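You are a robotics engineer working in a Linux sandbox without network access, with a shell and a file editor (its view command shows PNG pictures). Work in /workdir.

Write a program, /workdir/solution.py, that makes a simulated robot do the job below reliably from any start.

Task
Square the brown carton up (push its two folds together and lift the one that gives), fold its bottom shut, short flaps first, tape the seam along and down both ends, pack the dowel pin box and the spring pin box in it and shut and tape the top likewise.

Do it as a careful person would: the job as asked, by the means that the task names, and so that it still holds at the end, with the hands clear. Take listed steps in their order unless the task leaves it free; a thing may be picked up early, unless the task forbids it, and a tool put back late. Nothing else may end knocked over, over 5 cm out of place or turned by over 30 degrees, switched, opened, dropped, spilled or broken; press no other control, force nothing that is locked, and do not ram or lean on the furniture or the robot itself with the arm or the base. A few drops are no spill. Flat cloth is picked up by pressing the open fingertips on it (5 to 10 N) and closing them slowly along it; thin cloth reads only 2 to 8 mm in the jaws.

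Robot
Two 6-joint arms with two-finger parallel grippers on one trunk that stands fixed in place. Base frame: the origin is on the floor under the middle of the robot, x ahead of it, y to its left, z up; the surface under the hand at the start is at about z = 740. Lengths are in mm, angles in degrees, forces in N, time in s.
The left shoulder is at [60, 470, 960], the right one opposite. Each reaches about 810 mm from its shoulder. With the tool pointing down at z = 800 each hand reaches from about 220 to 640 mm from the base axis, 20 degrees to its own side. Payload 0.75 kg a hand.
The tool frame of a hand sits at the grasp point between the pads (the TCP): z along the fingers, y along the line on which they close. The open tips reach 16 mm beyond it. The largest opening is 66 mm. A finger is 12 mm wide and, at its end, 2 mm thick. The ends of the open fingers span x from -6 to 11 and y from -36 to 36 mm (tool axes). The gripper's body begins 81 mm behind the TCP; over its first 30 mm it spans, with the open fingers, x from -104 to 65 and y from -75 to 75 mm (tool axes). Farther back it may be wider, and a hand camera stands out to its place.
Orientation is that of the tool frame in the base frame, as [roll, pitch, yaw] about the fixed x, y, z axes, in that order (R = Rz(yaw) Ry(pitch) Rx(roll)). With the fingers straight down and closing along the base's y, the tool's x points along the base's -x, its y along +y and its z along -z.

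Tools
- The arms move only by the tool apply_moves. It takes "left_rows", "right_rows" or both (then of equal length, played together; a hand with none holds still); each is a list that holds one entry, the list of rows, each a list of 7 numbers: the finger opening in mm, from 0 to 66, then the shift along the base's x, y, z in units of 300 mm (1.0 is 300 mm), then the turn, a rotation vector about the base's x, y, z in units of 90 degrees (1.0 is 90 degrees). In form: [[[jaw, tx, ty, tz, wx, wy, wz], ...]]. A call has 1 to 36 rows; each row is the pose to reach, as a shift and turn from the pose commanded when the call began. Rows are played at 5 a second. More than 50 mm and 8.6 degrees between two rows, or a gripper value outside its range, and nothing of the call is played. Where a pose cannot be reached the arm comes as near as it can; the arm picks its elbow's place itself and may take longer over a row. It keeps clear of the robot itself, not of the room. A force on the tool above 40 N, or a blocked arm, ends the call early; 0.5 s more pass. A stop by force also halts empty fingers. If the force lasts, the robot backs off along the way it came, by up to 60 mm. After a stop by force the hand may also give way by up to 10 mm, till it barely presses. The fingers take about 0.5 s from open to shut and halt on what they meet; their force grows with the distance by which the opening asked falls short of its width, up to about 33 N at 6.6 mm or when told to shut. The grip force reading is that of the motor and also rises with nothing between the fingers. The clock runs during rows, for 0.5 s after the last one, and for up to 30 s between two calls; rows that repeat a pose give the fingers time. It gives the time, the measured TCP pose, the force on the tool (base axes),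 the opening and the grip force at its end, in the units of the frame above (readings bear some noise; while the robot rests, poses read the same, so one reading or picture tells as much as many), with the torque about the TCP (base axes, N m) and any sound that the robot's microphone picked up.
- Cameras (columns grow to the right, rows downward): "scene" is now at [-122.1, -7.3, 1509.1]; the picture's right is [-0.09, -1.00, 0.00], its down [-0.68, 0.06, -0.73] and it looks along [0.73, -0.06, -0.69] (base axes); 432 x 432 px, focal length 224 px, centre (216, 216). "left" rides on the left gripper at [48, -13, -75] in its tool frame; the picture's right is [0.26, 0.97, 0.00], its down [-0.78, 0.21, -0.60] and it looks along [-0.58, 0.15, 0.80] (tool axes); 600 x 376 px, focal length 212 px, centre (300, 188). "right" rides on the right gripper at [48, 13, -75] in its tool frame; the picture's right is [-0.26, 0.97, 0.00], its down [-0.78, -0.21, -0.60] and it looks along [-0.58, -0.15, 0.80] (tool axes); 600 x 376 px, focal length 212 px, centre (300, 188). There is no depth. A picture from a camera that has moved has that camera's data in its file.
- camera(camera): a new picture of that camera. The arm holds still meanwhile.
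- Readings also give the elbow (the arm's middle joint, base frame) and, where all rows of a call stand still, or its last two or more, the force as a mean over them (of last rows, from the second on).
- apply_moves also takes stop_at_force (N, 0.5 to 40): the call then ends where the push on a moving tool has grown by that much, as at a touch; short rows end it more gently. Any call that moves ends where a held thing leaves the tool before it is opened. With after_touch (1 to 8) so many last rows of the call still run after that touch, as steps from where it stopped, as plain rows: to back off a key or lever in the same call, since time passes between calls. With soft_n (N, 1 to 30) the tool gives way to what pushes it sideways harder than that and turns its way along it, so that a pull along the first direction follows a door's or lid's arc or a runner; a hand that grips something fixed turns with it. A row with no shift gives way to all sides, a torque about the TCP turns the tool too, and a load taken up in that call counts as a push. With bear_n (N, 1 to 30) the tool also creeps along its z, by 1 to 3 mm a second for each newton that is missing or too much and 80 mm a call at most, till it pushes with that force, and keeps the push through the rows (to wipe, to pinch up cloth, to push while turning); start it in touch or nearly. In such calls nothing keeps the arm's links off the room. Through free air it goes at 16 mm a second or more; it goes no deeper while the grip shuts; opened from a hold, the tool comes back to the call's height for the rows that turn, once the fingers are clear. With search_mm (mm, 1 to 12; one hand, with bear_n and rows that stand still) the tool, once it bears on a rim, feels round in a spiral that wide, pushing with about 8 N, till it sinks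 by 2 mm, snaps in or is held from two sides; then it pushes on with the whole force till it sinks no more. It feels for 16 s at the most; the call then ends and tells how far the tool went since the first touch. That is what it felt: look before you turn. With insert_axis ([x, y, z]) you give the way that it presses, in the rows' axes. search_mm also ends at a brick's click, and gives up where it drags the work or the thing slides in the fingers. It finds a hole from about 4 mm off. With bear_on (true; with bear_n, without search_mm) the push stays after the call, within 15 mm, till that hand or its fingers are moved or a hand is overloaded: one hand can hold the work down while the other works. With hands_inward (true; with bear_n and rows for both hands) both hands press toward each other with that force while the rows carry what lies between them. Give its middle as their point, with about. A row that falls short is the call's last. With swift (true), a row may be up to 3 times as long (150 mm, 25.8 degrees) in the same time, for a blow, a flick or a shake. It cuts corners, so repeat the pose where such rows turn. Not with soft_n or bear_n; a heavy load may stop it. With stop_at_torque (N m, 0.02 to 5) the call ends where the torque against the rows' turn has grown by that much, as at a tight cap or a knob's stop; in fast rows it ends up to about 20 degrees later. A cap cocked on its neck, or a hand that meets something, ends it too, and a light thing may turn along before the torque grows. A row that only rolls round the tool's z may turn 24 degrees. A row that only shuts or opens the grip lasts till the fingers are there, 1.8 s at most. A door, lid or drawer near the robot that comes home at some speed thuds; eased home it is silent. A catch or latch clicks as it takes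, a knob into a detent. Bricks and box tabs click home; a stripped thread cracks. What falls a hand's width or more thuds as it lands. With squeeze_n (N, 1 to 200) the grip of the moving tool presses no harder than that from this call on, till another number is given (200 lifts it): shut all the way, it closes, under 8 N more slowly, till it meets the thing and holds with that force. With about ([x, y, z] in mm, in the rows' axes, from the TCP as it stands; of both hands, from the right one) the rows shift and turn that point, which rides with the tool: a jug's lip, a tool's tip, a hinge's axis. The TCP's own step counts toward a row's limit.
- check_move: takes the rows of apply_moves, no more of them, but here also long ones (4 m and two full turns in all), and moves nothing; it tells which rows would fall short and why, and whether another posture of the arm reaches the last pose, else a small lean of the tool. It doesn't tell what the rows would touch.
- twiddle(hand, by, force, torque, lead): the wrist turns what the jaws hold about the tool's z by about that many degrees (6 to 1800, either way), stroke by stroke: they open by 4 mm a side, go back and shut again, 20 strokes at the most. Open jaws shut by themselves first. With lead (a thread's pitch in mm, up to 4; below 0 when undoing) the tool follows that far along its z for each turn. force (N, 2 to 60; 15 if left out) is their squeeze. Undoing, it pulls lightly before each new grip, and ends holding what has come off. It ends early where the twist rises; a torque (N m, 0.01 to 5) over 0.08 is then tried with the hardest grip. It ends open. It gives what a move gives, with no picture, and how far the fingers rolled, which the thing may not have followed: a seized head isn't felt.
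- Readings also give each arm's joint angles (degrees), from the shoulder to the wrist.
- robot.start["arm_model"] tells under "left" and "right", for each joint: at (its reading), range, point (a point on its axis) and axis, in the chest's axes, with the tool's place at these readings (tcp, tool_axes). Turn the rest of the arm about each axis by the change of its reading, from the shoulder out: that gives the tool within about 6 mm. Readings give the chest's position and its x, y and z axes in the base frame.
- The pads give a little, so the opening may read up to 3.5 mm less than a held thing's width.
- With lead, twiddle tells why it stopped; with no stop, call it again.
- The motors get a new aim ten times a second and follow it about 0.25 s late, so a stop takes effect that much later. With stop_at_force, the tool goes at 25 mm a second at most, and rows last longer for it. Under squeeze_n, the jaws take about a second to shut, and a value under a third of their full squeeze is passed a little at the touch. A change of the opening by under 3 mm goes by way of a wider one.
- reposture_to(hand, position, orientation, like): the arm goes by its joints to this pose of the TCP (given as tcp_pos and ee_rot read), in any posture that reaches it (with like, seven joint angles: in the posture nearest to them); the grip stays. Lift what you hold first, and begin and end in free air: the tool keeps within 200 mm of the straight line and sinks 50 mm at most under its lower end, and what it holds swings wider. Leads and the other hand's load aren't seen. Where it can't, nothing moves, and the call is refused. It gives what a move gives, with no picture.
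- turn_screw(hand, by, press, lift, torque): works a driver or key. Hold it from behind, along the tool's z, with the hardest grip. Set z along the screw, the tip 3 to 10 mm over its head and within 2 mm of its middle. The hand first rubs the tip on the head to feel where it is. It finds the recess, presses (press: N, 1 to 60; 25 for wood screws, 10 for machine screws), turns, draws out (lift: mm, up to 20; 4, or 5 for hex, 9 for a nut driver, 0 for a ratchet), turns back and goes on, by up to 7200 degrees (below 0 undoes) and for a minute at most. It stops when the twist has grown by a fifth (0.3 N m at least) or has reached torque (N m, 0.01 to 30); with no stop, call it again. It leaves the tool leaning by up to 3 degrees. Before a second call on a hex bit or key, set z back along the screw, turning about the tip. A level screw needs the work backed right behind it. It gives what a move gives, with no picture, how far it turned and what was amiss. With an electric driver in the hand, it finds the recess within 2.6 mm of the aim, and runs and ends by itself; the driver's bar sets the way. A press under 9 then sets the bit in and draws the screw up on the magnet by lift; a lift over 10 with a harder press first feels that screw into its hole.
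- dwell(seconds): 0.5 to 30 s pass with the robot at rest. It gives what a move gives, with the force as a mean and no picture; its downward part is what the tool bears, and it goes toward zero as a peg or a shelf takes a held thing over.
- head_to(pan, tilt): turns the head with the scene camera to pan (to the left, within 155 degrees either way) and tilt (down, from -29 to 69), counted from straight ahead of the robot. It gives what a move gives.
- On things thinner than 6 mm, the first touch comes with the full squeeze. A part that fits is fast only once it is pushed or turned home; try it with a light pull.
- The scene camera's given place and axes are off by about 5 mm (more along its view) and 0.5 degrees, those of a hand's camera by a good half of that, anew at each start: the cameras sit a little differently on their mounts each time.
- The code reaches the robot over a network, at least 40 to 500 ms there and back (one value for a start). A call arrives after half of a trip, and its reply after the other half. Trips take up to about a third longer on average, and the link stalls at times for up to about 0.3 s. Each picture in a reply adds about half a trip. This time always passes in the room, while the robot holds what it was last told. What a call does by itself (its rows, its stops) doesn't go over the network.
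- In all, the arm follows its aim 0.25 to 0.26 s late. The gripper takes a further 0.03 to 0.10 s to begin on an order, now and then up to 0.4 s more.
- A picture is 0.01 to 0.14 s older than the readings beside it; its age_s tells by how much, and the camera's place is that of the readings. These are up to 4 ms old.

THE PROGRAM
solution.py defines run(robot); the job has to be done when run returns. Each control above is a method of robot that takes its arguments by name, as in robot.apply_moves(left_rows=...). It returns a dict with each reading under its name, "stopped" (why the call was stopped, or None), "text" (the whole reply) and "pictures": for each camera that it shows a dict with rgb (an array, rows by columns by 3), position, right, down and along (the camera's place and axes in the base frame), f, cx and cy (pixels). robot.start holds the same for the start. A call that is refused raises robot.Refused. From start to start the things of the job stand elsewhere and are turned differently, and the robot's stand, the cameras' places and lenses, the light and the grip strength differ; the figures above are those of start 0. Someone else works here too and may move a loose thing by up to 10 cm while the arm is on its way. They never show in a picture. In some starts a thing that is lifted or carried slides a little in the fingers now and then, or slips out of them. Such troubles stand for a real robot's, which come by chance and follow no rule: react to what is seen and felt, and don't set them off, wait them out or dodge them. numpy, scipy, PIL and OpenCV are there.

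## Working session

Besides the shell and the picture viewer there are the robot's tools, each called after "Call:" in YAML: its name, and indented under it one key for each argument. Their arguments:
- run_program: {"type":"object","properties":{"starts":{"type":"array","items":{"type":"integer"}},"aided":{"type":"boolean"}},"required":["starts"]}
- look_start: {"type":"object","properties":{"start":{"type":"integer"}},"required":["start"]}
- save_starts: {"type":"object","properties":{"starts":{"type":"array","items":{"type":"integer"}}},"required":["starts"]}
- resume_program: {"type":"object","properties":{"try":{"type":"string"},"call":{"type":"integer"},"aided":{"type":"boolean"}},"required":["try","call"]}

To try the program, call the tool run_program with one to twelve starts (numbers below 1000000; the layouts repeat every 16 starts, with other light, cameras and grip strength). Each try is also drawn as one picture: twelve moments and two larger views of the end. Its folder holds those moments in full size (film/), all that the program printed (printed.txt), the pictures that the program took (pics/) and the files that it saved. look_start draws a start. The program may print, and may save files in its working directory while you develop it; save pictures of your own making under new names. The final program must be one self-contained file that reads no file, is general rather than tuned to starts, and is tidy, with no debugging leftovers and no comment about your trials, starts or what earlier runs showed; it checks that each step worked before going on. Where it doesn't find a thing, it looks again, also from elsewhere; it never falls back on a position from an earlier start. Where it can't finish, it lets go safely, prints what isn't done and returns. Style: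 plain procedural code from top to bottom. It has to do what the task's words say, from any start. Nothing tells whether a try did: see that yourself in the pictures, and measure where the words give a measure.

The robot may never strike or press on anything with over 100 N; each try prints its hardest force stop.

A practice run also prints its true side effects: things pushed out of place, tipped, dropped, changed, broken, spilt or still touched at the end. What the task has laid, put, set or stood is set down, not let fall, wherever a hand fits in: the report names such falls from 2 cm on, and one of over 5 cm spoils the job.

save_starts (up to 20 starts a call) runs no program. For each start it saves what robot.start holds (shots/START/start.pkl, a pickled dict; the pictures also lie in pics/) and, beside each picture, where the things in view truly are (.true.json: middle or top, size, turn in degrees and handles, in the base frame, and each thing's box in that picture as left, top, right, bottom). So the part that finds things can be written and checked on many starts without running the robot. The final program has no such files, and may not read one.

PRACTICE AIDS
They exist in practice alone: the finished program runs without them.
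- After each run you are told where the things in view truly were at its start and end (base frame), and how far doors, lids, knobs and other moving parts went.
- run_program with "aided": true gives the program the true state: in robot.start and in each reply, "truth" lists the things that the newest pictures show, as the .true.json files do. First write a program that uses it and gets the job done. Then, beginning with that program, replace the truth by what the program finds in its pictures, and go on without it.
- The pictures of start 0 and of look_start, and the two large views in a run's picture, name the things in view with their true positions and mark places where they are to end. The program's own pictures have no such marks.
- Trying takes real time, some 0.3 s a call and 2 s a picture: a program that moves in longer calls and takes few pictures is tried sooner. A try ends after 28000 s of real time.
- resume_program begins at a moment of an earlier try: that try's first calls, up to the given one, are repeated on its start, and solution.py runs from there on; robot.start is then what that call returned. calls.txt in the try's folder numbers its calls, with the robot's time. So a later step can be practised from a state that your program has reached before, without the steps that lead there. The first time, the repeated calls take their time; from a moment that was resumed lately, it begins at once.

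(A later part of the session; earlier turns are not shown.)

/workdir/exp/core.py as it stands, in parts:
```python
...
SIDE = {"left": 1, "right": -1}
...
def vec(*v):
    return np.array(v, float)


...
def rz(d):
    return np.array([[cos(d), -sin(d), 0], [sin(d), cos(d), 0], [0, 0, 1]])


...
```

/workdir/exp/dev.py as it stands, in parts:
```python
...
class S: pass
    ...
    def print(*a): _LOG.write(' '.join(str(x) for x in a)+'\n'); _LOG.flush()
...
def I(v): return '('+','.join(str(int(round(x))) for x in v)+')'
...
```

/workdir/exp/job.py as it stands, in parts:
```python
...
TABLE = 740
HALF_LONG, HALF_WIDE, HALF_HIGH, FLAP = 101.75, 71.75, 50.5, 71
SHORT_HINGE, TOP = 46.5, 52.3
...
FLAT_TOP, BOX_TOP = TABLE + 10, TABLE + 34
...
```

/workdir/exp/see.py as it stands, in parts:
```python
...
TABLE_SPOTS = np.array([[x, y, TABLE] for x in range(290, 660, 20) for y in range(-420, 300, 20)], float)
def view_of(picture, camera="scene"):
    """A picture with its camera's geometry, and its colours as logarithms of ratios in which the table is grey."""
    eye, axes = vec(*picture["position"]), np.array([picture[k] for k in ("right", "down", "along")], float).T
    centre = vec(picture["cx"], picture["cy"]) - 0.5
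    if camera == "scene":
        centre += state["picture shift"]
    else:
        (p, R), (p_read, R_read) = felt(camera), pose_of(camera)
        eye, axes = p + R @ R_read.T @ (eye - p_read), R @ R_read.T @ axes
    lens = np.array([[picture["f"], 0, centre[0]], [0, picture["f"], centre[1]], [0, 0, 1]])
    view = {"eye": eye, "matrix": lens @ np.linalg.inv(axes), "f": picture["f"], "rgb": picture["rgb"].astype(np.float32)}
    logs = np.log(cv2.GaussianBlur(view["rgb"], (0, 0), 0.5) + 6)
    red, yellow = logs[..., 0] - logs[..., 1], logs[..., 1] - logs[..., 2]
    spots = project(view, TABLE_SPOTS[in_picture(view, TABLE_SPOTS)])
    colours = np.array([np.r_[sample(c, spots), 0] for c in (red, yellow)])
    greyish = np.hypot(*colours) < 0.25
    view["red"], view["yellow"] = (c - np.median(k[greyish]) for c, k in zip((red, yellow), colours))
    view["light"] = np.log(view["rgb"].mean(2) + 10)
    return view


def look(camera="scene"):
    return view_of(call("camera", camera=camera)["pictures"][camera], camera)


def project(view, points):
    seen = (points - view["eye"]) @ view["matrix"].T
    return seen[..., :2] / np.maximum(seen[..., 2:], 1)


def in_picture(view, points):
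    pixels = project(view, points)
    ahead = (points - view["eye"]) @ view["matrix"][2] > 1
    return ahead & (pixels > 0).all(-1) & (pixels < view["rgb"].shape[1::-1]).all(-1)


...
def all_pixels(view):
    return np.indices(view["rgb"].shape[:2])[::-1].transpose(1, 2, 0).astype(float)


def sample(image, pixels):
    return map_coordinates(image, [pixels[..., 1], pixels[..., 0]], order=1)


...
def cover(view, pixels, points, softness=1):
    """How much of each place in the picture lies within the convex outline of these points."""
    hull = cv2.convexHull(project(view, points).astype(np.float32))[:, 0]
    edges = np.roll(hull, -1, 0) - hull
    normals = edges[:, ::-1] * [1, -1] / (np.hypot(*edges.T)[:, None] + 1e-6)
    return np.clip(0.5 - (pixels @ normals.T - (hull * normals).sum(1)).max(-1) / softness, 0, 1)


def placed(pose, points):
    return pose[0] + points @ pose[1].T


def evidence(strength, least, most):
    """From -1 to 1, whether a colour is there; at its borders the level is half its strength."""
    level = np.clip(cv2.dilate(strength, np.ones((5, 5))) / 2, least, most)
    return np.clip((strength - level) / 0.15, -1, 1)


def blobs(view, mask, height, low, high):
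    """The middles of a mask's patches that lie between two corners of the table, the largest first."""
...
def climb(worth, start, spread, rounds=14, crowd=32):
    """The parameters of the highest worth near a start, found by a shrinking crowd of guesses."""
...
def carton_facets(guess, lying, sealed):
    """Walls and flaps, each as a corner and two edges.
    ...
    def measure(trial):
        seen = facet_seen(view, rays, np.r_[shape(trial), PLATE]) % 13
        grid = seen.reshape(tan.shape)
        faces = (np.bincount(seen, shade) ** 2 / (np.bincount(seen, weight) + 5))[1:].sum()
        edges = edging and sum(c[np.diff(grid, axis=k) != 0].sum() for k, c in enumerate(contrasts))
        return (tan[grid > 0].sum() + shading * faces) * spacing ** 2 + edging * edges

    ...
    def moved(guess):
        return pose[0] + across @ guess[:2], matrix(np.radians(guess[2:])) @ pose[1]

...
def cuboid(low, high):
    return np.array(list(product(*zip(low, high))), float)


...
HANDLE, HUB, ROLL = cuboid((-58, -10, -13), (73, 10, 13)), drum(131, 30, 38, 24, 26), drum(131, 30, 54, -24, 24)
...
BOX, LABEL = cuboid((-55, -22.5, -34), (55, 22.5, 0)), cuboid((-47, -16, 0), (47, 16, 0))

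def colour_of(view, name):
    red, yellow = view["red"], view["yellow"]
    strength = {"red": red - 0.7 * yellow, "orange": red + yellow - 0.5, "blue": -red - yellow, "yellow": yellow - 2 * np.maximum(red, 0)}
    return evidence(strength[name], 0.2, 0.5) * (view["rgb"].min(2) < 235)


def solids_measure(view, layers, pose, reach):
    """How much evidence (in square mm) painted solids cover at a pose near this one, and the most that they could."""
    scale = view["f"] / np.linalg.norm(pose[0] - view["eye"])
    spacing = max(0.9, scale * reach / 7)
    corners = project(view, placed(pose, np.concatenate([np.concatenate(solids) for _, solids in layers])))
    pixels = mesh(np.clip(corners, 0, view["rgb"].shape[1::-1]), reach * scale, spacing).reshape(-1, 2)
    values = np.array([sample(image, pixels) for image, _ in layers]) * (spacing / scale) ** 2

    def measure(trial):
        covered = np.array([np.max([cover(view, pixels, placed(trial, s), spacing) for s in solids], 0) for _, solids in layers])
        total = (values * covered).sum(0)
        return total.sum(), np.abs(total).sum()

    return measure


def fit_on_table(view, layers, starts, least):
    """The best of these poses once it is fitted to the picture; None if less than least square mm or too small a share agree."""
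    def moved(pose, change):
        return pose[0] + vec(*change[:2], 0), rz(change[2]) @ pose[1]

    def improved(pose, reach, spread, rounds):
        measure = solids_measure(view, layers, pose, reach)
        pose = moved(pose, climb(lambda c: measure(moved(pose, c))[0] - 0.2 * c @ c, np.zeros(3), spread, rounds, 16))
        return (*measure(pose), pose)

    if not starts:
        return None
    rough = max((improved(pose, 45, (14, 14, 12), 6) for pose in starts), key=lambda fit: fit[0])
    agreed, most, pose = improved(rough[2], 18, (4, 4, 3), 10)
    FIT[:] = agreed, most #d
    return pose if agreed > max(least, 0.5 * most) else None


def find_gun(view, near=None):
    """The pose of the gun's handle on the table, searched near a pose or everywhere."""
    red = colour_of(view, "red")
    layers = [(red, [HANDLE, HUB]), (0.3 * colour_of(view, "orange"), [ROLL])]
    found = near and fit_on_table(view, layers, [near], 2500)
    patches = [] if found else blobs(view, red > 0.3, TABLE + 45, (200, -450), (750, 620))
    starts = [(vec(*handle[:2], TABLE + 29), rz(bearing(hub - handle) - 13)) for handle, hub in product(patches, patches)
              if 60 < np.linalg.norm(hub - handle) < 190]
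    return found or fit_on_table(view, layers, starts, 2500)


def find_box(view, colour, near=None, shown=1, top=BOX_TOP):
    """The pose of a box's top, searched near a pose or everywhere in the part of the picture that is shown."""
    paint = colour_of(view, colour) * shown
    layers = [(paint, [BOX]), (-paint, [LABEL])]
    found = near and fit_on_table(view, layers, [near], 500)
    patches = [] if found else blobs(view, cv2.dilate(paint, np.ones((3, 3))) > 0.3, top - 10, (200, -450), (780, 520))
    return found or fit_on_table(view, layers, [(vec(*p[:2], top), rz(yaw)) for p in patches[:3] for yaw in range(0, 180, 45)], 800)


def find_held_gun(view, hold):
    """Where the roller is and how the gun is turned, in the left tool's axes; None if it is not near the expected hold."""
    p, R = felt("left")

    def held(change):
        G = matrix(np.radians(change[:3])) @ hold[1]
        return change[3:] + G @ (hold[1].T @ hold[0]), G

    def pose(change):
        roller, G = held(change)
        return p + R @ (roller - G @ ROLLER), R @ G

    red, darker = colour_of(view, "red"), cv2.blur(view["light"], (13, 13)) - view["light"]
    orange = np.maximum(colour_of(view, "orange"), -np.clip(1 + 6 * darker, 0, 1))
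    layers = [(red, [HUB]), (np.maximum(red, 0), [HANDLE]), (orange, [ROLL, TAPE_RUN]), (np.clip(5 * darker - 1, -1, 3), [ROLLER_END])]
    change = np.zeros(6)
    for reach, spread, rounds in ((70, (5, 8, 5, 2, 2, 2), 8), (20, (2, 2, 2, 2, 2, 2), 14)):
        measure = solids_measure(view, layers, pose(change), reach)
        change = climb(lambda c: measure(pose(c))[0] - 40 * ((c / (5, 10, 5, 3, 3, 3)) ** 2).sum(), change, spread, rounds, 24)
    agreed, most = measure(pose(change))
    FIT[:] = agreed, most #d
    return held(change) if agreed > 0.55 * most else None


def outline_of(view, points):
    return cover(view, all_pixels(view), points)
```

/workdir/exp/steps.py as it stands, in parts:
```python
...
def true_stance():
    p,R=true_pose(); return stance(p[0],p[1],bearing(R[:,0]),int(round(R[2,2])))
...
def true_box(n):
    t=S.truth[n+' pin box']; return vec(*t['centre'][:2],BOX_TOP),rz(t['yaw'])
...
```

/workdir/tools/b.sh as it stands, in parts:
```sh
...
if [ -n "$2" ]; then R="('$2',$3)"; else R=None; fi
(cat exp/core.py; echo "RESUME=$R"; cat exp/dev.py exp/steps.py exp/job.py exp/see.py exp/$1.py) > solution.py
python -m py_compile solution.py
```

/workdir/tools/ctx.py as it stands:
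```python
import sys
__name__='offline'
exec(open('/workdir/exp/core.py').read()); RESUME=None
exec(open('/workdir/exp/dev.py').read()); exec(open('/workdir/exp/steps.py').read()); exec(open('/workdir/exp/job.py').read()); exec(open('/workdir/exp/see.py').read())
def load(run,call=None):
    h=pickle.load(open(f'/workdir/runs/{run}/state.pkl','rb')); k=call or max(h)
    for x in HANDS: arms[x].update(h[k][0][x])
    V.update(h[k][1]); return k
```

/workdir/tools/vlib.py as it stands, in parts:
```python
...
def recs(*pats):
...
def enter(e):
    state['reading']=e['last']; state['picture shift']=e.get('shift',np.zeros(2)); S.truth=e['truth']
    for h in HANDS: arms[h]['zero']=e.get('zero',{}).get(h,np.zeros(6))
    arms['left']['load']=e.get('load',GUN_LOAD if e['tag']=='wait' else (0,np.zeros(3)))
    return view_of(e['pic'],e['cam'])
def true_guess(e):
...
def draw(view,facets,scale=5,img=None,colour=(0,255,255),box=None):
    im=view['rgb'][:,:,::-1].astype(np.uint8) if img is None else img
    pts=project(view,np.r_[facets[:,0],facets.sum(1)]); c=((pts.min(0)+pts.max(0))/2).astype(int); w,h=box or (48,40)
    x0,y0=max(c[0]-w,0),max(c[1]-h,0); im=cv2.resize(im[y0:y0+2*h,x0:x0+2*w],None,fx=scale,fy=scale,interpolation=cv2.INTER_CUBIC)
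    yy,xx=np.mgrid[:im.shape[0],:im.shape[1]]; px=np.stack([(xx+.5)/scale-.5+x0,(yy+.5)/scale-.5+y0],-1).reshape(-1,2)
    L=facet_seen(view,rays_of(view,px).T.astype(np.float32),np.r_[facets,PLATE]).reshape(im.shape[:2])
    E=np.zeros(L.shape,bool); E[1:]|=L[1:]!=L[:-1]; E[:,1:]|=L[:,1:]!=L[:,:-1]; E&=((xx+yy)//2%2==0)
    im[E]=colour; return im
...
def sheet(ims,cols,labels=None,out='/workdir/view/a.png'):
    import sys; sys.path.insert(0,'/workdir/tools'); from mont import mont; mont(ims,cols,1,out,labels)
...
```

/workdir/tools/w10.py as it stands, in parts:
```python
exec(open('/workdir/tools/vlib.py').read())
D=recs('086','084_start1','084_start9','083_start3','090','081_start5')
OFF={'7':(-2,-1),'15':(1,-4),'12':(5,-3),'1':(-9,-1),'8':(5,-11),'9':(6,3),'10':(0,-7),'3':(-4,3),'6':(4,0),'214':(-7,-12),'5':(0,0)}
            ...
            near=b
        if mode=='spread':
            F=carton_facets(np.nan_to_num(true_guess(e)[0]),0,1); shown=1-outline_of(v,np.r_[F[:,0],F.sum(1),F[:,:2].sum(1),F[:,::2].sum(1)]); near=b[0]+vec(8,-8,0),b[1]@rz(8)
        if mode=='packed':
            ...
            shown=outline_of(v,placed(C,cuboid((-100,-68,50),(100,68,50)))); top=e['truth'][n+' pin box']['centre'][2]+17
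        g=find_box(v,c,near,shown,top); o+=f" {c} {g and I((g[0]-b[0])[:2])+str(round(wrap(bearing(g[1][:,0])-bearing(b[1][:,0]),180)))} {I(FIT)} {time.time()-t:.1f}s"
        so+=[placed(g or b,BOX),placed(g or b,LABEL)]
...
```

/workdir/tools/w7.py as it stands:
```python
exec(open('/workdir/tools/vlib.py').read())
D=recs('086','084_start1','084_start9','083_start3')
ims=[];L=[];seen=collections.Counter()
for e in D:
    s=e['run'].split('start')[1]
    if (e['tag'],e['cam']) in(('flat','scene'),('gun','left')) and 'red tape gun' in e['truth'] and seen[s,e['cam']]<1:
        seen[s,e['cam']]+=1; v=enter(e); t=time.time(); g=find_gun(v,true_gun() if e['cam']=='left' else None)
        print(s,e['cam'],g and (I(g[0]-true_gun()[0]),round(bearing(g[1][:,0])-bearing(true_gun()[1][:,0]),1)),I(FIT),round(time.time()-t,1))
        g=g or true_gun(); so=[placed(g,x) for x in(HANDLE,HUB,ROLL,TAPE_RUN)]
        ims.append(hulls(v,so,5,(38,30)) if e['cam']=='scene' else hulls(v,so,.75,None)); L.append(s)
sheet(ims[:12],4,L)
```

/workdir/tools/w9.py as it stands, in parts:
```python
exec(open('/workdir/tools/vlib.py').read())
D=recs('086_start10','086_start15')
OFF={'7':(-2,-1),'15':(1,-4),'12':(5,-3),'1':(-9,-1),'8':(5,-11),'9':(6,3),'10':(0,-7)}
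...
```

View /workdir/view/a.png

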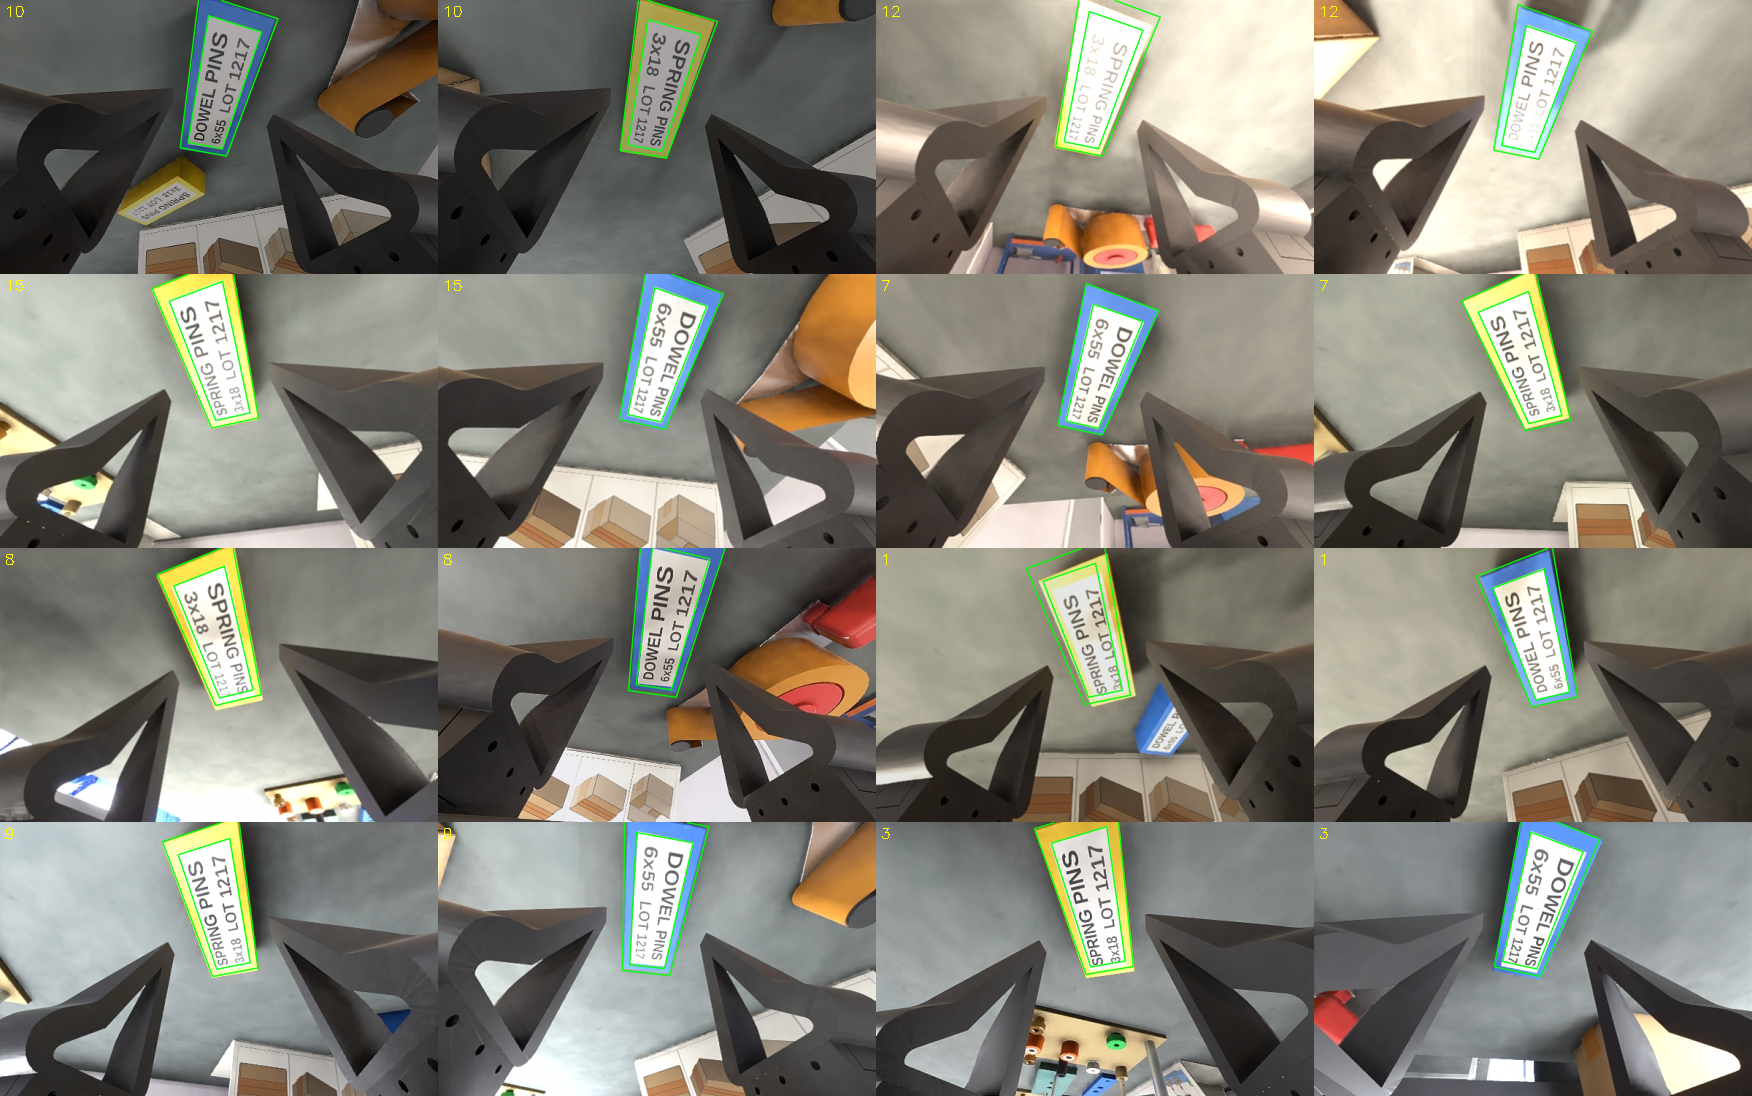

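```bash
cd /workdir && cat > tools/w11.py <<'EOF'
exec(open('/workdir/tools/vlib.py').read())
D=recs('086_start10','086_start12','086_start8','084_start9','084_start1')
ims=[];L=[];seen=set()
for e in D:
    s=e['run'].split('start')[1]
    if e['tag'] not in('flat','short') or (s,e['tag']) in seen or (e['tag']=='short' and e['cart'][0][2]>830): continue
    if e['tag']=='short': e=D[[k for k,x in enumerate(D) if x is e][0]-1]; seen.add((s,'short'))
    seen.add((s,e['tag'])); v=enter(e); b=true_box('spring'); c=project(v,b[0]).astype(int); sl=np.s_[c[1]-16:c[1]+18,c[0]-24:c[0]+24]
    up=lambda a:cv2.resize(a,None,fx=5,fy=5,interpolation=cv2.INTER_NEAREST); grey=lambda a:np.repeat(np.clip(a,0,255).astype(np.uint8)[...,None],3,2)
    ims+=[up(e['pic']['rgb'][sl][:,:,::-1]),up(grey(128+100*v['yellow'][sl])),up(grey(128+200*v['red'][sl])),up(grey(128+127*colour_of(v,'yellow')[sl]))]; L+=[s,'y','r','ev']
    y=v['yellow'][sl].ravel(); r=v['red'][sl].ravel(); k=np.argsort(-y); print(s,e['tag'],[(round(y[k[i]],2),round(r[k[i]],2)) for i in(5,30,60,100,140)].__repr__().replace('np.float32',''))
sheet(ims,8,L)
EOF
python tools/w11.py | sed 's/np.float64//g'
```

```text
10 flat [((1.75), (0.25)), ((1.48), (0.25)), ((1.19), (0.24)), ((0.69), (0.21)), ((0.46), (0.15))]
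10 packed [((0.96), (0.41)), ((0.6), (0.25)), ((0.5), (0.23)), ((0.44), (0.19)), ((0.39), (0.22))]
12 flat [((1.79), (0.26)), ((1.28), (0.26)), ((0.68), (0.13)), ((0.32), (0.32)), ((0.22), (0.11))]
12 packed [((1.25), (0.48)), ((0.82), (0.42)), ((0.66), (0.34)), ((0.57), (0.37)), ((0.48), (0.47))]
8 flat [((2.02), (0.26)), ((1.7), (0.27)), ((1.23), (0.23)), ((0.72), (0.19)), ((0.46), (0.14))]
8 packed [((0.98), (0.41)), ((0.54), (0.18)), ((0.46), (0.28)), ((0.41), (0.33)), ((0.36), (0.35))]
9 flat [((1.38), (0.28)), ((0.87), (0.18)), ((0.45), (0.11)), ((0.24), (0.09)), ((0.17), (0.1))]
9 packed [((0.92), (0.36)), ((0.73), (0.41)), ((0.54), (0.3)), ((0.44), (0.36)), ((0.4), (0.31))]
1 flat [((1.56), (0.31)), ((0.9), (0.22)), ((0.41), (0.39)), ((0.33), (0.12)), ((0.25), (0.24))]
1 packed [((0.95), (0.45)), ((0.72), (0.51)), ((0.62), (0.39)), ((0.53), (0.23)), ((0.44), (0.34))]
15 flat [((1.58), (0.29)), ((0.67), (0.22)), ((0.35), (0.1)), ((0.27), (0.06)), ((0.21), (0.18))]
```

View /workdir/view/a.png

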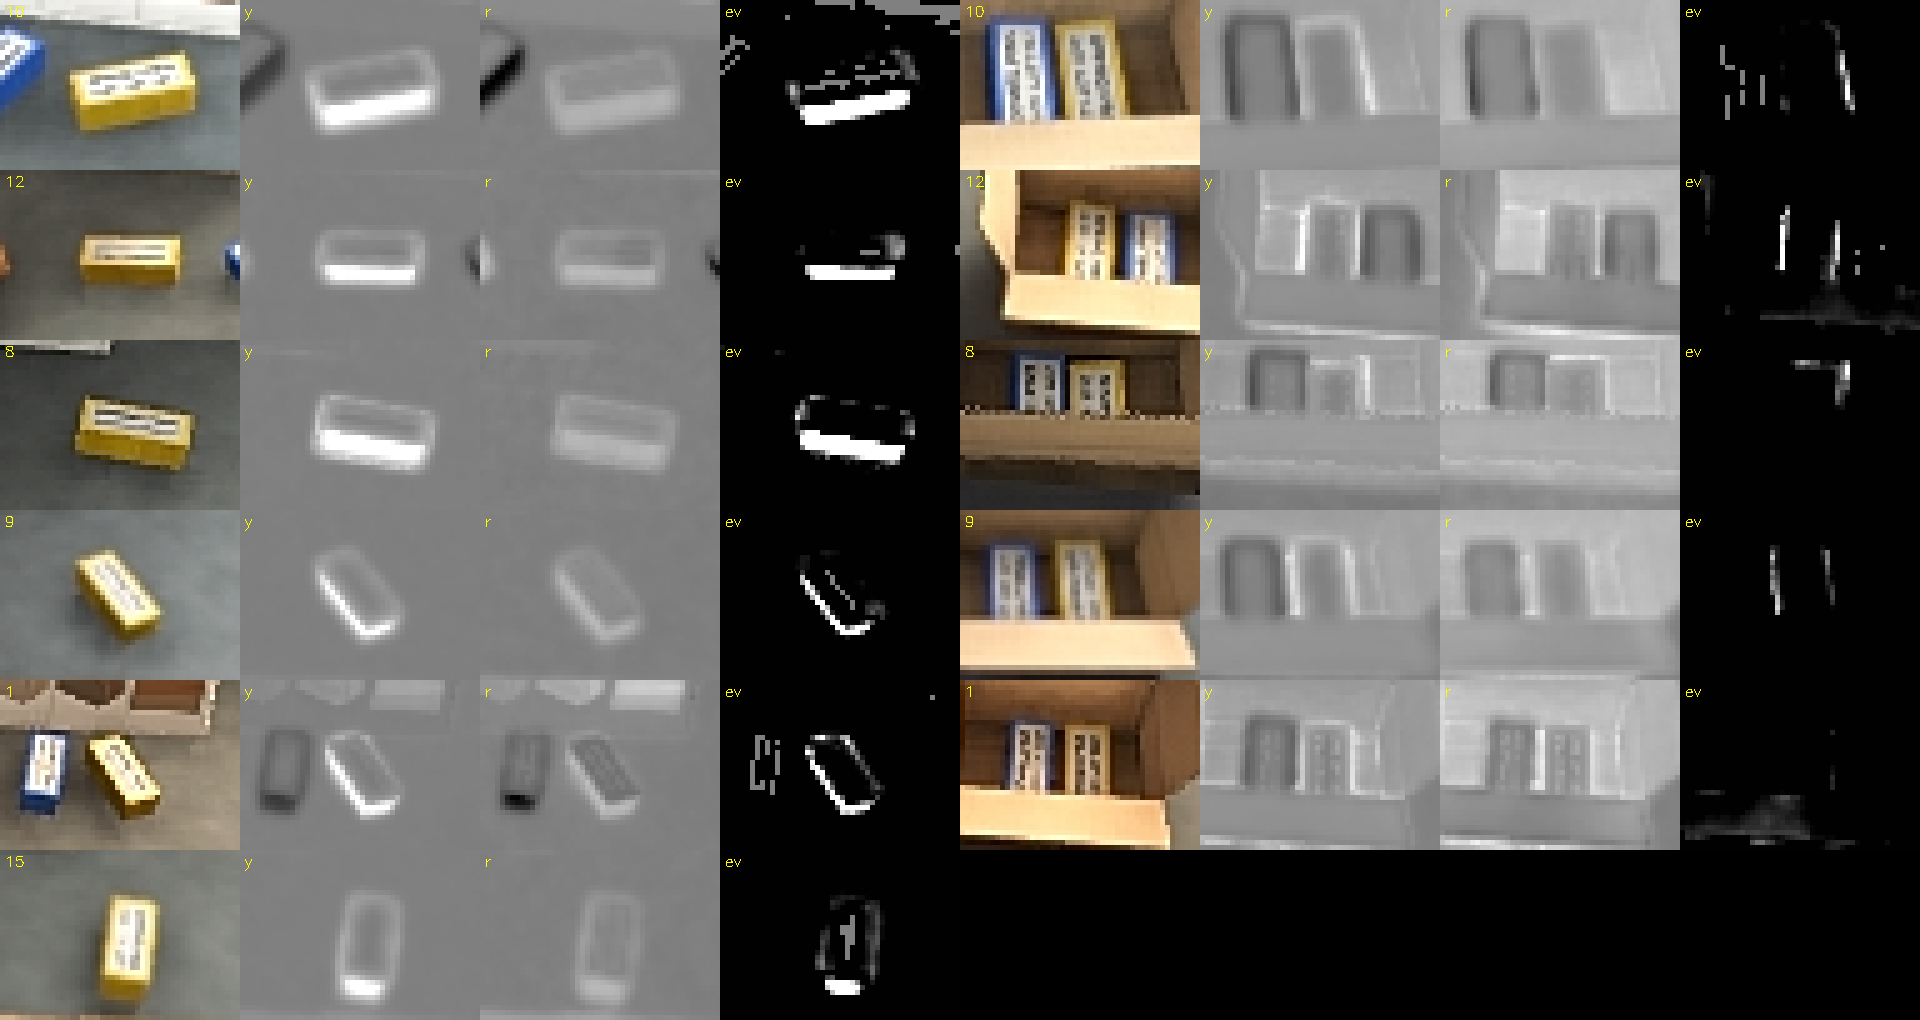

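```bash
cd /workdir && python - <<'EOF'
s=open('exp/see.py').read()
a=s.index('    logs = np.log(cv2'); b=s.index('def look(')
s=s[:a]+'''    smooth = cv2.GaussianBlur(view["rgb"], (0, 0), 0.5) + 6
    spots = project(view, TABLE_SPOTS[in_picture(view, TABLE_SPOTS)])
    colours = np.log(np.r_[np.column_stack([sample(smooth[..., k], spots) for k in range(3)]), [smooth.mean((0, 1))]] + 1e-3)
    tints = np.hypot(*np.diff(colours).T)
    greys = colours[tints <= max(0.25, tints.min())]
    view["tint"] = smooth / np.exp(np.median(greys - greys[:, 1:2], 0) + np.median(greys[:, 1])).astype(np.float32)
    view["red"], view["yellow"] = -np.diff(np.log(view["tint"])).transpose(2, 0, 1)
    view["light"] = np.log(view["rgb"].mean(2) + 10)
    return view


'''+s[b:]
s=s.replace('''"""A picture with its camera's geometry, and its colours as logarithms of ratios in which the table is grey."""''','''"""A picture with its camera's geometry, and with its colours measured against those of the grey table."""''')
s=s.replace('''def evidence(strength, least, most):''','''def evidence(strength, least, most, blur=0.15):''').replace("(strength - level) / 0.15","(strength - level) / blur")
a=s.index('def colour_of('); b=s.index('def solids_measure(')
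s=s[:a]+'''def colour_of(view, name):
    """The evidence of a paint; none either way where the picture is burnt out."""
    r, g, b = view["tint"].transpose(2, 0, 1)
    strength, *levels = {"red": (view["red"] - 0.7 * view["yellow"], 0.2, 0.5), "orange": (view["red"] + view["yellow"] - 0.5, 0.2, 0.5),
                         "blue": (b - r, 0.14, 0.35, 0.1), "yellow": (g - b - 1.3 * np.maximum(r - g, 0), 0.1, 0.18, 0.07)}[name]
    return evidence(strength, *levels) * (view["rgb"].min(2) < 235)


'''+s[b:]
a=s.index('def find_box('); b=s.index('def find_held_gun(')
s=s[:a]+'''def find_box(view, colour, near=None, shown=1):
    """The pose of a box's top, searched near a pose or everywhere in the part of the picture that is shown."""
    paint = colour_of(view, colour) * shown
    layers = [(paint, [BOX]), (-1.5 * paint, [LABEL])]
    found = near and fit_on_table(view, layers, [near], 900)
    patches = [] if found else blobs(view, cv2.dilate(paint, np.ones((3, 3))) > 0.3, BOX_TOP - 10, (200, -450), (780, 520))
    return found or fit_on_table(view, layers, [(vec(*p[:2], BOX_TOP), rz(yaw)) for p in patches for yaw in range(0, 180, 45)], 1200)


def find_packed_box(view, carton, near):
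    """The pose of a pale label that shows through the carton's opening."""
    opening = cover(view, all_pixels(view), placed(carton, cuboid((-98, -66, HALF_HIGH), (98, 66, HALF_HIGH))))
    pale = cv2.GaussianBlur(np.log(view["tint"][..., 2]), (0, 0), 0.7)
    floor = sample(pale, project(view, placed(carton, np.array([[x, -62, -50] for x in range(-80, 81, 10)]))))
    return fit_on_table(view, [(evidence(pale - np.percentile(floor, 30), 0.25, 0.45) * opening, [LABEL])], [near], 700)


'''+s[b:]
open('exp/see.py','w').write(s)
s=open('tools/w10.py').read()
s=s.replace("g=find_box(v,c,near,shown,top);","g=find_packed_box(v,C,(vec(*C[0][:2],top)+26*C[1][:,0]*np.sign((b[0]-C[0])@C[1][:,0]),C[1]@rz(90))) if mode=='packed' else find_box(v,c,near,shown);")
s=s.replace("{time.time()-t:.1f}s","")
open('tools/w10.py','w').write(s)
EOF
for m in pre flat spread packed ; do echo $m; python tools/w10.py $m; done
```

```text
pre
10 left  blue (-2,-3)1 (3393,3516) 
10 left  yellow (-1,-4)1 (3422,3749) 
12 left  yellow None (1585,4416) 
12 left  blue (5,-4)-1 (1827,2260) 
15 right  yellow (-3,2)1 (2216,2343) 
15 left  blue (-1,-1)-1 (2528,2591) 
7 left  blue (1,6)-1 (2373,2439) 
7 right  yellow (2,-3)3 (2251,2559) 
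8 right  yellow (4,-3)2 (2551,2620) 
8 left  blue (-7,-1)5 (2943,3335) 
1 right  yellow (4,6)2 (2894,3448) 
1 right  blue None (1773,4715) 
9 right  yellow (1,3)-1 (2404,2508) 
9 left  blue (-6,-1)5 (2093,2466) 
3 right  yellow (0,3)-3 (2676,2828) 
3 left  blue (3,-1)-2 (2396,2406) 
5 right  yellow (-2,-2)1 (3603,3683) 
5 left  blue (1,-4)1 (2363,2483) 
flat
10 scene  blue (7,5)1 (3627,3743)  yellow (6,2)3 (2901,3639) 
12 scene  blue (6,0)1 (2616,2935)  yellow (-221,-439)-6 (2891,5286) 
15 scene  blue (1,-1)-1 (3346,3514)  yellow (1,-1)2 (2252,2668) 
6 scene  blue (4,1)2 (2766,2967)  yellow (4,0)0 (2350,2527) 
7 scene  blue (3,2)0 (4234,4316)  yellow (7,-1)0 (3242,3592) 
8 scene  blue (-3,3)1 (2909,3048)  yellow (1,2)2 (4251,4559) 
1 scene  blue (7,2)2 (1760,2108)  yellow (-273,-73)55 (3236,5845) 
9 scene  blue (3,3)1 (3579,3801)  yellow (8,0)-2 (2406,3153) 
3 scene  blue (4,2)0 (3226,3353)  yellow (6,-1)1 (2769,3461) 
214 scene  blue (3,-4)1 (2656,2877)  yellow (5,-4)1 (2131,2657) 
5 scene  blue (6,-3)0 (3394,3448)  yellow (7,-3)0 (3567,3763) 
spread
10 scene  blue (6,5)1 (3503,3622)  yellow (7,3)2 (2467,3304) 
12 scene  blue (7,0)5 (1549,2088)  yellow (9,3)1 (2385,3421) 
15 scene  blue (1,-1)-1 (3218,3402)  yellow None (1538,3889) 
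7 scene  blue (4,2)-1 (3838,3955)  yellow (6,0)-1 (2239,2557) 
8 scene  blue (-2,3)1 (2682,2811)  yellow (1,3)1 (3769,4288) 
1 scene  blue (5,2)2 (986,1537)  yellow (11,-1)-1 (1871,2717) 
9 scene  blue (5,3)2 (3034,3401)  yellow None (769,1398) 
3 scene  blue (4,2)0 (3051,3194)  yellow None (1054,3590) 
5 scene  blue None (193,846)  yellow (8,-3)0 (2655,2995) 
packed
10 scene  blue (14,1)1 (2474,2474) 
10 scene  blue (13,2)2 (2430,2430)  yellow (5,3)-1 (2065,2078) 
12 scene  yellow (8,-4)2 (2142,2149) 
12 scene  blue (22,-4)9 (2393,2393)  yellow (6,-4)6 (2112,2124) 
15 scene  yellow (6,1)4 (2143,2147) 
15 scene  blue (21,-2)7 (2339,2339)  yellow (7,6)-12 (2141,2151) 
7 scene  blue (12,-3)5 (1959,1969) 
7 scene  blue (12,0)0 (1938,1942)  yellow (5,1)-1 (1997,2006) 
8 scene  yellow (8,-2)8 (2110,2116) 
8 scene  blue (21,2)-1 (2543,2543)  yellow (7,-5)14 (2043,2053) 
1 scene  yellow (11,1)3 (2174,2178) 
1 scene  blue (20,-4)3 (2459,2459)  yellow (8,0)-2 (2132,2143) 
9 scene  yellow (10,5)-8 (2385,2399) 
9 scene  blue (17,3)-4 (2455,2455)  yellow (11,-1)3 (2424,2424) 
3 scene  yellow (7,-2)2 (2144,2154) 
3 scene  blue (8,2)-7 (2056,2067)  yellow (3,0)-2 (2043,2052) 
5 scene  yellow (11,-2)0 (2266,2273) 
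5 scene  blue (9,-1)0 (2214,2226)  yellow (9,-1)-1 (2200,2221) 
```

```bash
cd /workdir && python - <<'EOF'
s=open('exp/see.py').read()
s=s.replace('''    r, g, b = view["tint"].transpose(2, 0, 1)
''','''    r, g, b = view["tint"].transpose(2, 0, 1) / np.clip(view["tint"].max(2), 0.4, 1)
''')
s=s.replace("key=lambda fit: fit[0])","key=lambda fit: 2 * fit[0] - fit[1])").replace("max(least, 0.5 * most)","max(least, 0.58 * most)")
open('exp/see.py','w').write(s)
s=open('tools/w10.py').read()
s=s.replace("if mode=='spread':","if mode in('spread','flat') and e['cart']:").replace("carton_facets(np.nan_to_num(true_guess(e)[0]),0,1)","carton_facets(np.nan_to_num(true_guess(e)[0]),*true_guess(e)[1:])").replace("near=b[0]+vec(8,-8,0),b[1]@rz(8)","near=(b[0]+vec(8,-8,0),b[1]@rz(8)) if mode=='spread' else None")
open('tools/w10.py','w').write(s)
EOF
for m in pre flat spread ; do echo $m; python tools/w10.py $m | grep -E "None|[0-9]{2,},-?[0-9]+\)-?[0-9]|^(1|12) "; done;  python tools/w7.py | tr -d "'" | sed 's/np.float64//' | grep -E "^(1|12|15) "; cat > tools/w4.py <<'EOF'
exec(open('/workdir/tools/vlib.py').read())
D=recs('08[3-6]')
ims=[];L=[]
for e in D[::-1]:
    if e['tag']=='end': ims.append(cv2.resize(e['pic']['rgb'][:,:,::-1],None,fx=.6,fy=.6,interpolation=cv2.INTER_AREA)); L.append(e['run']+e['cam'])
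ims=ims[:10];L=L[:10]
for e in D[::-1]:
    if e['tag']=='taped':
        v=enter(e); c=project(v,e['cart'][0]).astype(int); ims.append(cv2.resize(e['pic']['rgb'][c[1]-40:c[1]+35,c[0]-60:c[0]+60,::-1],None,fx=3,fy=3,interpolation=cv2.INTER_CUBIC)); L.append(e['run'])
sheet(ims[:25],5,L)
EOF
python tools/w4.py
```

```text
pre
12 left  yellow None (1577,4478) 
12 left  blue (5,-4)-1 (1827,2260) 
1 right  yellow (4,5)2 (2924,3434) 
1 right  blue None (1728,3679) 
flat
12 scene  blue (4,1)0 (2968,3219)  yellow (7,3)3 (2321,3621) 
1 scene  blue (6,3)2 (2064,2247)  yellow (9,0)-1 (3315,3622) 
spread
12 scene  blue (4,1)3 (1783,2238)  yellow (8,4)0 (2466,3513) 
15 scene  blue (0,-1)-1 (3441,3552)  yellow None (556,623) 
1 scene  blue (8,2)5 (1490,1860)  yellow (9,0)0 (3268,3560) 
9 scene  blue (2,4)1 (2490,3414)  yellow None (839,1450) 
3 scene  blue (3,2)-1 (3263,3341)  yellow None (-102,764) 
5 scene  blue None (171,828)  yellow (8,-4)-1 (2708,3010) 
12 scene ((9,1,0), (0.2)) (7803,8821) 0.3
12 left None (1485,3805) 1.6
15 scene ((2,-5,0), (0.4)) (7385,8107) 0.4
15 left ((2,4,0), (0.1)) (4012,6290) 0.6
1 left ((-3,-6,0), (4.3)) (8389,9378) 0.7
1 scene ((-12,3,0), (0.1)) (4072,6027) 0.3
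```

View /workdir/view/a.png

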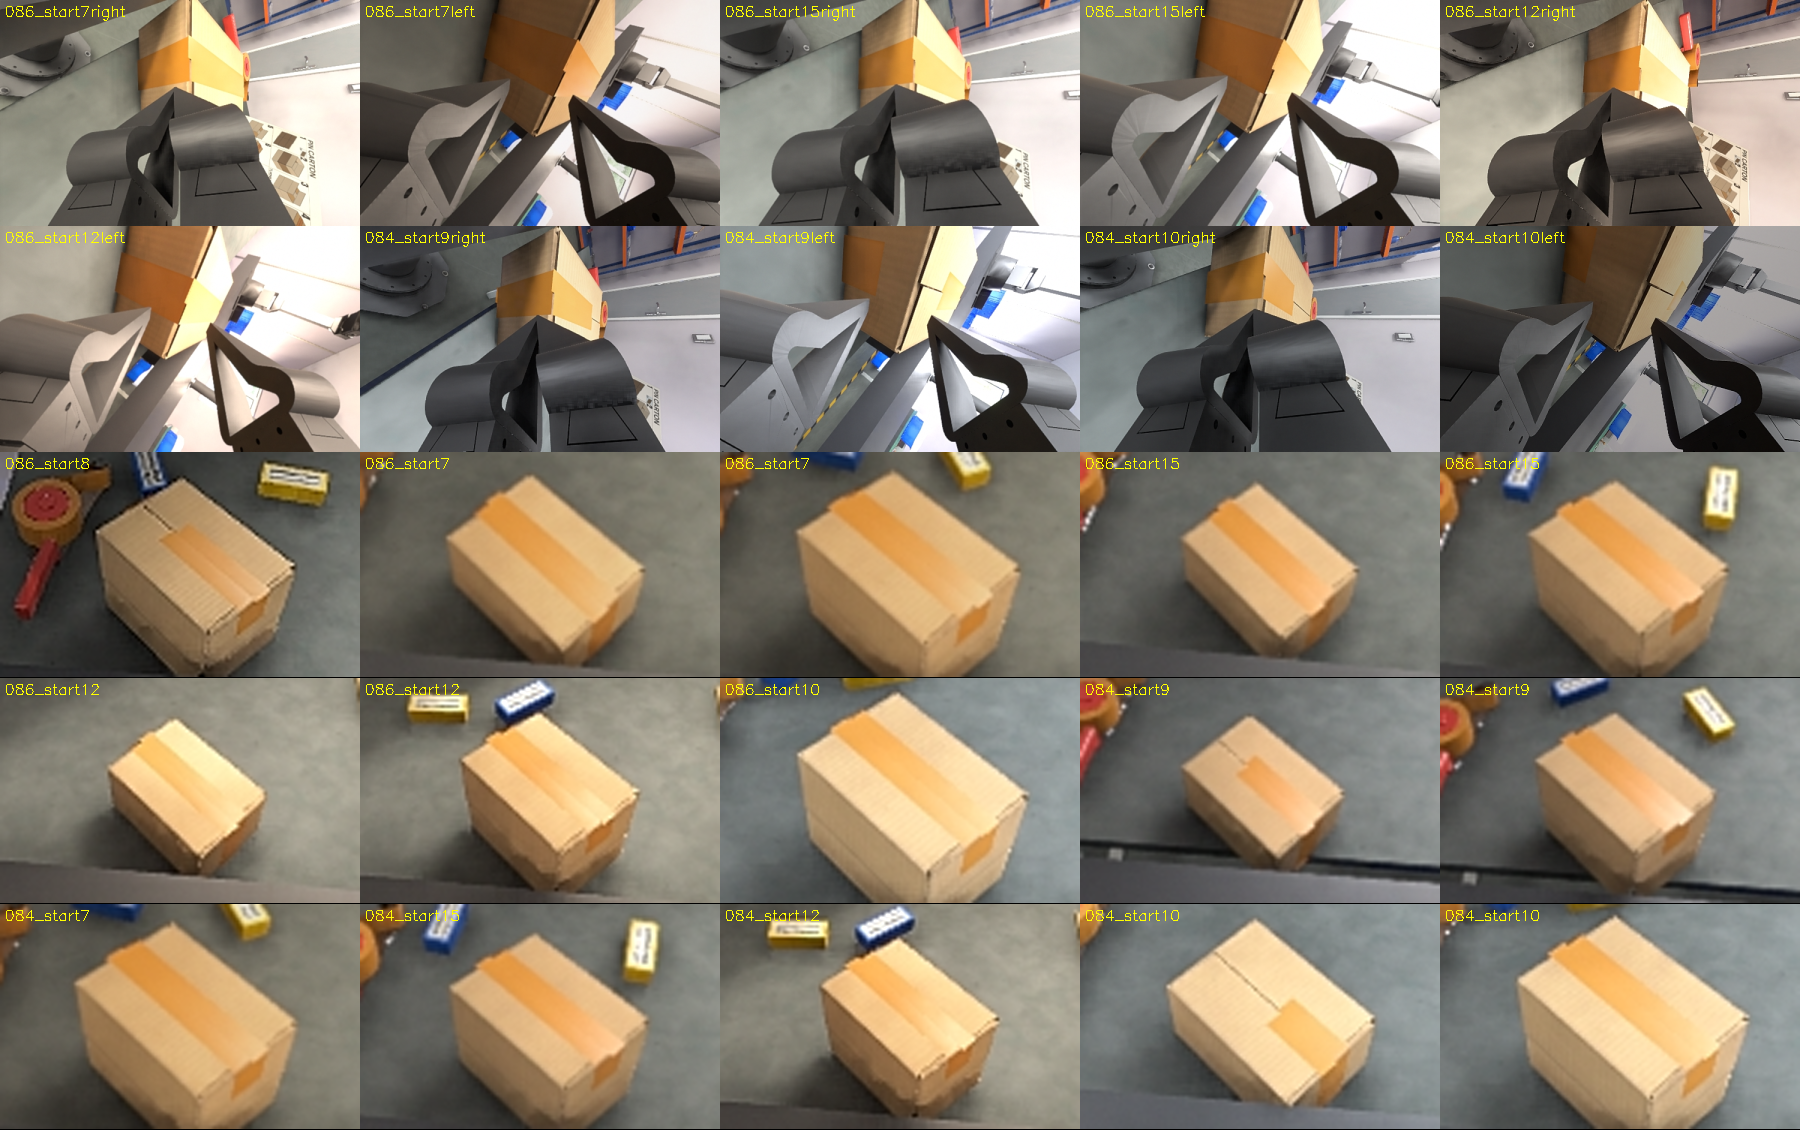

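```bash
cd /workdir && python - <<'EOF'
s=open('exp/see.py').read()
s=s.replace('''        return pose[0] + vec(*change[:2], 0), rz(change[2]) @ pose[1]
''','''        return pose[0] + change[:3], rz(change[3]) @ pose[1]
''')
s=s.replace('''        pose = moved(pose, climb(lambda c: measure(moved(pose, c))[0] - 0.2 * c @ c, np.zeros(3), spread, rounds, 16))
''','''        pose = moved(pose, climb(lambda c: measure(moved(pose, c))[0] - c ** 2 @ (0.2, 0.2, 5, 0.2), np.zeros(4), spread, rounds, 20))
''')
s=s.replace("45, (14, 14, 12), 6)","45, (14, 14, 0, 12), 6)").replace("improved(rough[2], 18, (4, 4, 3), 10)","improved(rough[2], 18, (4, 4, 3 * (view[\"eye\"][2] < TABLE + 400), 3), 11)")
s=s.replace('(0.3 * colour_of(view, "orange"), [ROLL])','(0.3 * np.maximum(colour_of(view, "orange"), 0), [ROLL])')
s=s.replace('''def outline_of(view, points):
    return cover(view, all_pixels(view), points)
''','''def taped(view, middles, across):
    """For places along a strip, whether they differ from the card on both sides as tape does: deeper in colour, or shining."""
    def across_strip(image):
        shifts = np.array([-50, -42, -8, 0, 8, 42, 50])[:, None, None] * across
        values = sample(image, project(view, middles + shifts))
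        return values[2:5].mean(0) - np.minimum(values[:2].mean(0), values[5:].mean(0))

    return across_strip(view["red"] + view["yellow"]), across_strip(view["light"])
''')
s+='''

def outline_of(view, points):
    return cover(view, all_pixels(view), points)
'''
open('exp/see.py','w').write(s)
EOF
python tools/w10.py pre | grep -E "^(1|12) "; python tools/w7.py | tr -d "'" | sed 's/np.float64//' | grep -E "left"
cat > tools/w12.py <<'EOF'
exec(open('/workdir/tools/vlib.py').read())
D=recs('08[3-6]')
OFF={'7':(-2,-1),'15':(1,-4),'12':(5,-3),'1':(-9,-1),'8':(5,-11),'9':(6,3),'10':(0,-7),'3':(-4,3),'6':(4,0),'214':(-7,-12),'5':(0,0)}
for e in D[::-1]:
    s=e['run'].split('start')[1]
    if e['tag'] not in('taped','end') or not e['cart']: continue
    v=enter(e); C=true_stance(); t=C[1][:,0]; l=np.cross(Z,t); top=C[0]+TOP*Z
    leg=lambda k:top+k*103.5*t-np.arange(12,45,8)[:,None]*Z
    if e['cam']=='scene':
        P=vec(340,0,800); e['shift']=project(v,P+vec(*OFF[s],0))-project(v,P); v=enter(e)
        w,b=taped(v,top+np.arange(-90,91,20)[:,None]*t,l); w2,b2=taped(v,leg(-1),l); print(e['run'][:3],s,I(100*w),I(100*b[:5]),'near',I(100*w2))
    else: print(e['run'][:3],s,e['cam'],I(100*taped(v,leg(SIDE[e['cam']]),l)[0]))
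EOF
python tools/w12.py | head -42
```

```text
12 left  yellow None (1642,4616) 
12 left  blue (5,-4)-1 (2005,2185) 
1 right  yellow (4,5)2 (3127,3495) 
1 right  blue (4,4)1 (2297,2530) 
10 left ((-2,-8,1), (3.7)) (6622,6830) 1.0
12 left ((-4,-3,-2), (-2.2)) (6456,6760) 1.0
15 left ((1,4,1), (-0.1)) (5864,6029) 1.0
7 left ((2,10,1), (1.0)) (5433,5573) 1.0
8 left ((-6,-5,-2), (9.1)) (9740,10299) 1.1
1 left ((-4,-6,1), (4.0)) (8749,9019) 1.2
9 left ((2,-3,-1), (7.6)) (7145,7322) 1.2
3 left ((1,2,4), (-1.4)) (6751,6950) 1.4
086 8 (10,16,24,32,35,42,37,1,0,9) (4,1,-1,-5,-3) near (55,59,58,58,57)
086 7 right (110,127,127,131,129)
086 7 left (55,51,87,88,88)
086 7 (12,20,27,35,42,48,54,61,60,65) (0,-3,-5,-7,-9) near (23,41,54,59,59)
086 7 (2,11,22,32,39,44,50,57,61,66) (3,-1,-5,-8,-7) near (40,59,66,66,61)
086 15 right (127,128,124,122,112)
086 15 left (56,85,88,89,88)
086 15 (17,24,33,41,48,54,60,61,64,69) (2,-1,-5,-7,-8) near (25,40,54,56,53)
086 15 (8,17,28,39,45,52,55,60,64,70) (8,1,-4,-7,-8) near (45,55,58,57,52)
086 12 right (127,126,123,98,98)
086 12 left (85,89,86,86,103)
086 12 (-2,7,16,23,32,38,41,44,45,49) (7,5,4,2,-1) near (0,18,34,39,36)
086 12 (-9,-6,3,12,22,33,42,47,52,60) (10,6,4,0,-2) near (40,51,55,54,49)
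086 10 (10,16,21,29,35,40,46,54,59,61) (-1,-5,-7,-9,-11) near (42,56,61,63,61)
084 9 right (123,124,126,121,89)
084 9 left (15,-1,31,32,33)
084 9 (1,9,21,29,37,46,36,0,0,3) (7,5,2,0,-4) near (12,26,42,53,53)
084 9 (-9,-1,12,23,31,41,47,52,56,63) (19,9,3,0,-2) near (36,54,58,57,52)
084 7 (6,16,25,35,41,46,51,58,62,67) (1,-2,-6,-8,-8) near (47,62,68,67,62)
084 15 (7,16,27,37,45,51,56,60,63,70) (7,2,-3,-7,-9) near (41,52,55,54,49)
084 12 (-8,-5,3,13,22,33,43,47,51,60) (9,6,4,-1,-2) near (40,51,55,54,49)
084 10 right (83,115,130,131,130)
084 10 left (1,29,29,30,28)
084 10 (35,38,41,48,2,-1,-1,1,0,3) (-10,-10,-10,-13,0) near (36,47,58,59,69)
084 10 (14,18,24,31,37,44,48,55,60,61) (-3,-6,-8,-9,-11) near (41,54,59,61,60)
084 1 right (36,42,50,46,47)
084 1 left (86,101,105,108,107)
084 1 (43,43,49,55,59,62,64,67,70,74) (-11,-11,-12,-13,-14) near (36,47,64,59,52)
084 1 (32,38,44,51,53,55,60,65,65,71) (-10,-11,-12,-14,-14) near (42,53,60,59,56)
083 9 right (43,45,45,49,43)
083 9 left (23,2,1,1,32)
083 9 (6,7,7,-1,-8,-6,4,5,6,7) (19,14,13,1,38) near (13,15,19,21,24)
083 9 (-16,-8,4,18,28,37,44,49,55,62) (19,11,6,1,-1) near (33,50,55,53,48)
083 3 right (82,112,124,127,127)
083 3 left (62,87,89,89,90)
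083 3 (1,2,8,16,23,32,39,44,50,60) (10,9,6,3,1) near (15,27,45,53,51)
083 3 (-13,-11,-3,5,16,26,35,45,52,60) (14,12,9,7,3) near (21,36,43,43,41)
083 1 (29,36,43,50,53,58,62,65,68,75) (-5,-9,-11,-13,-13) near (33,47,49,50,49)
```

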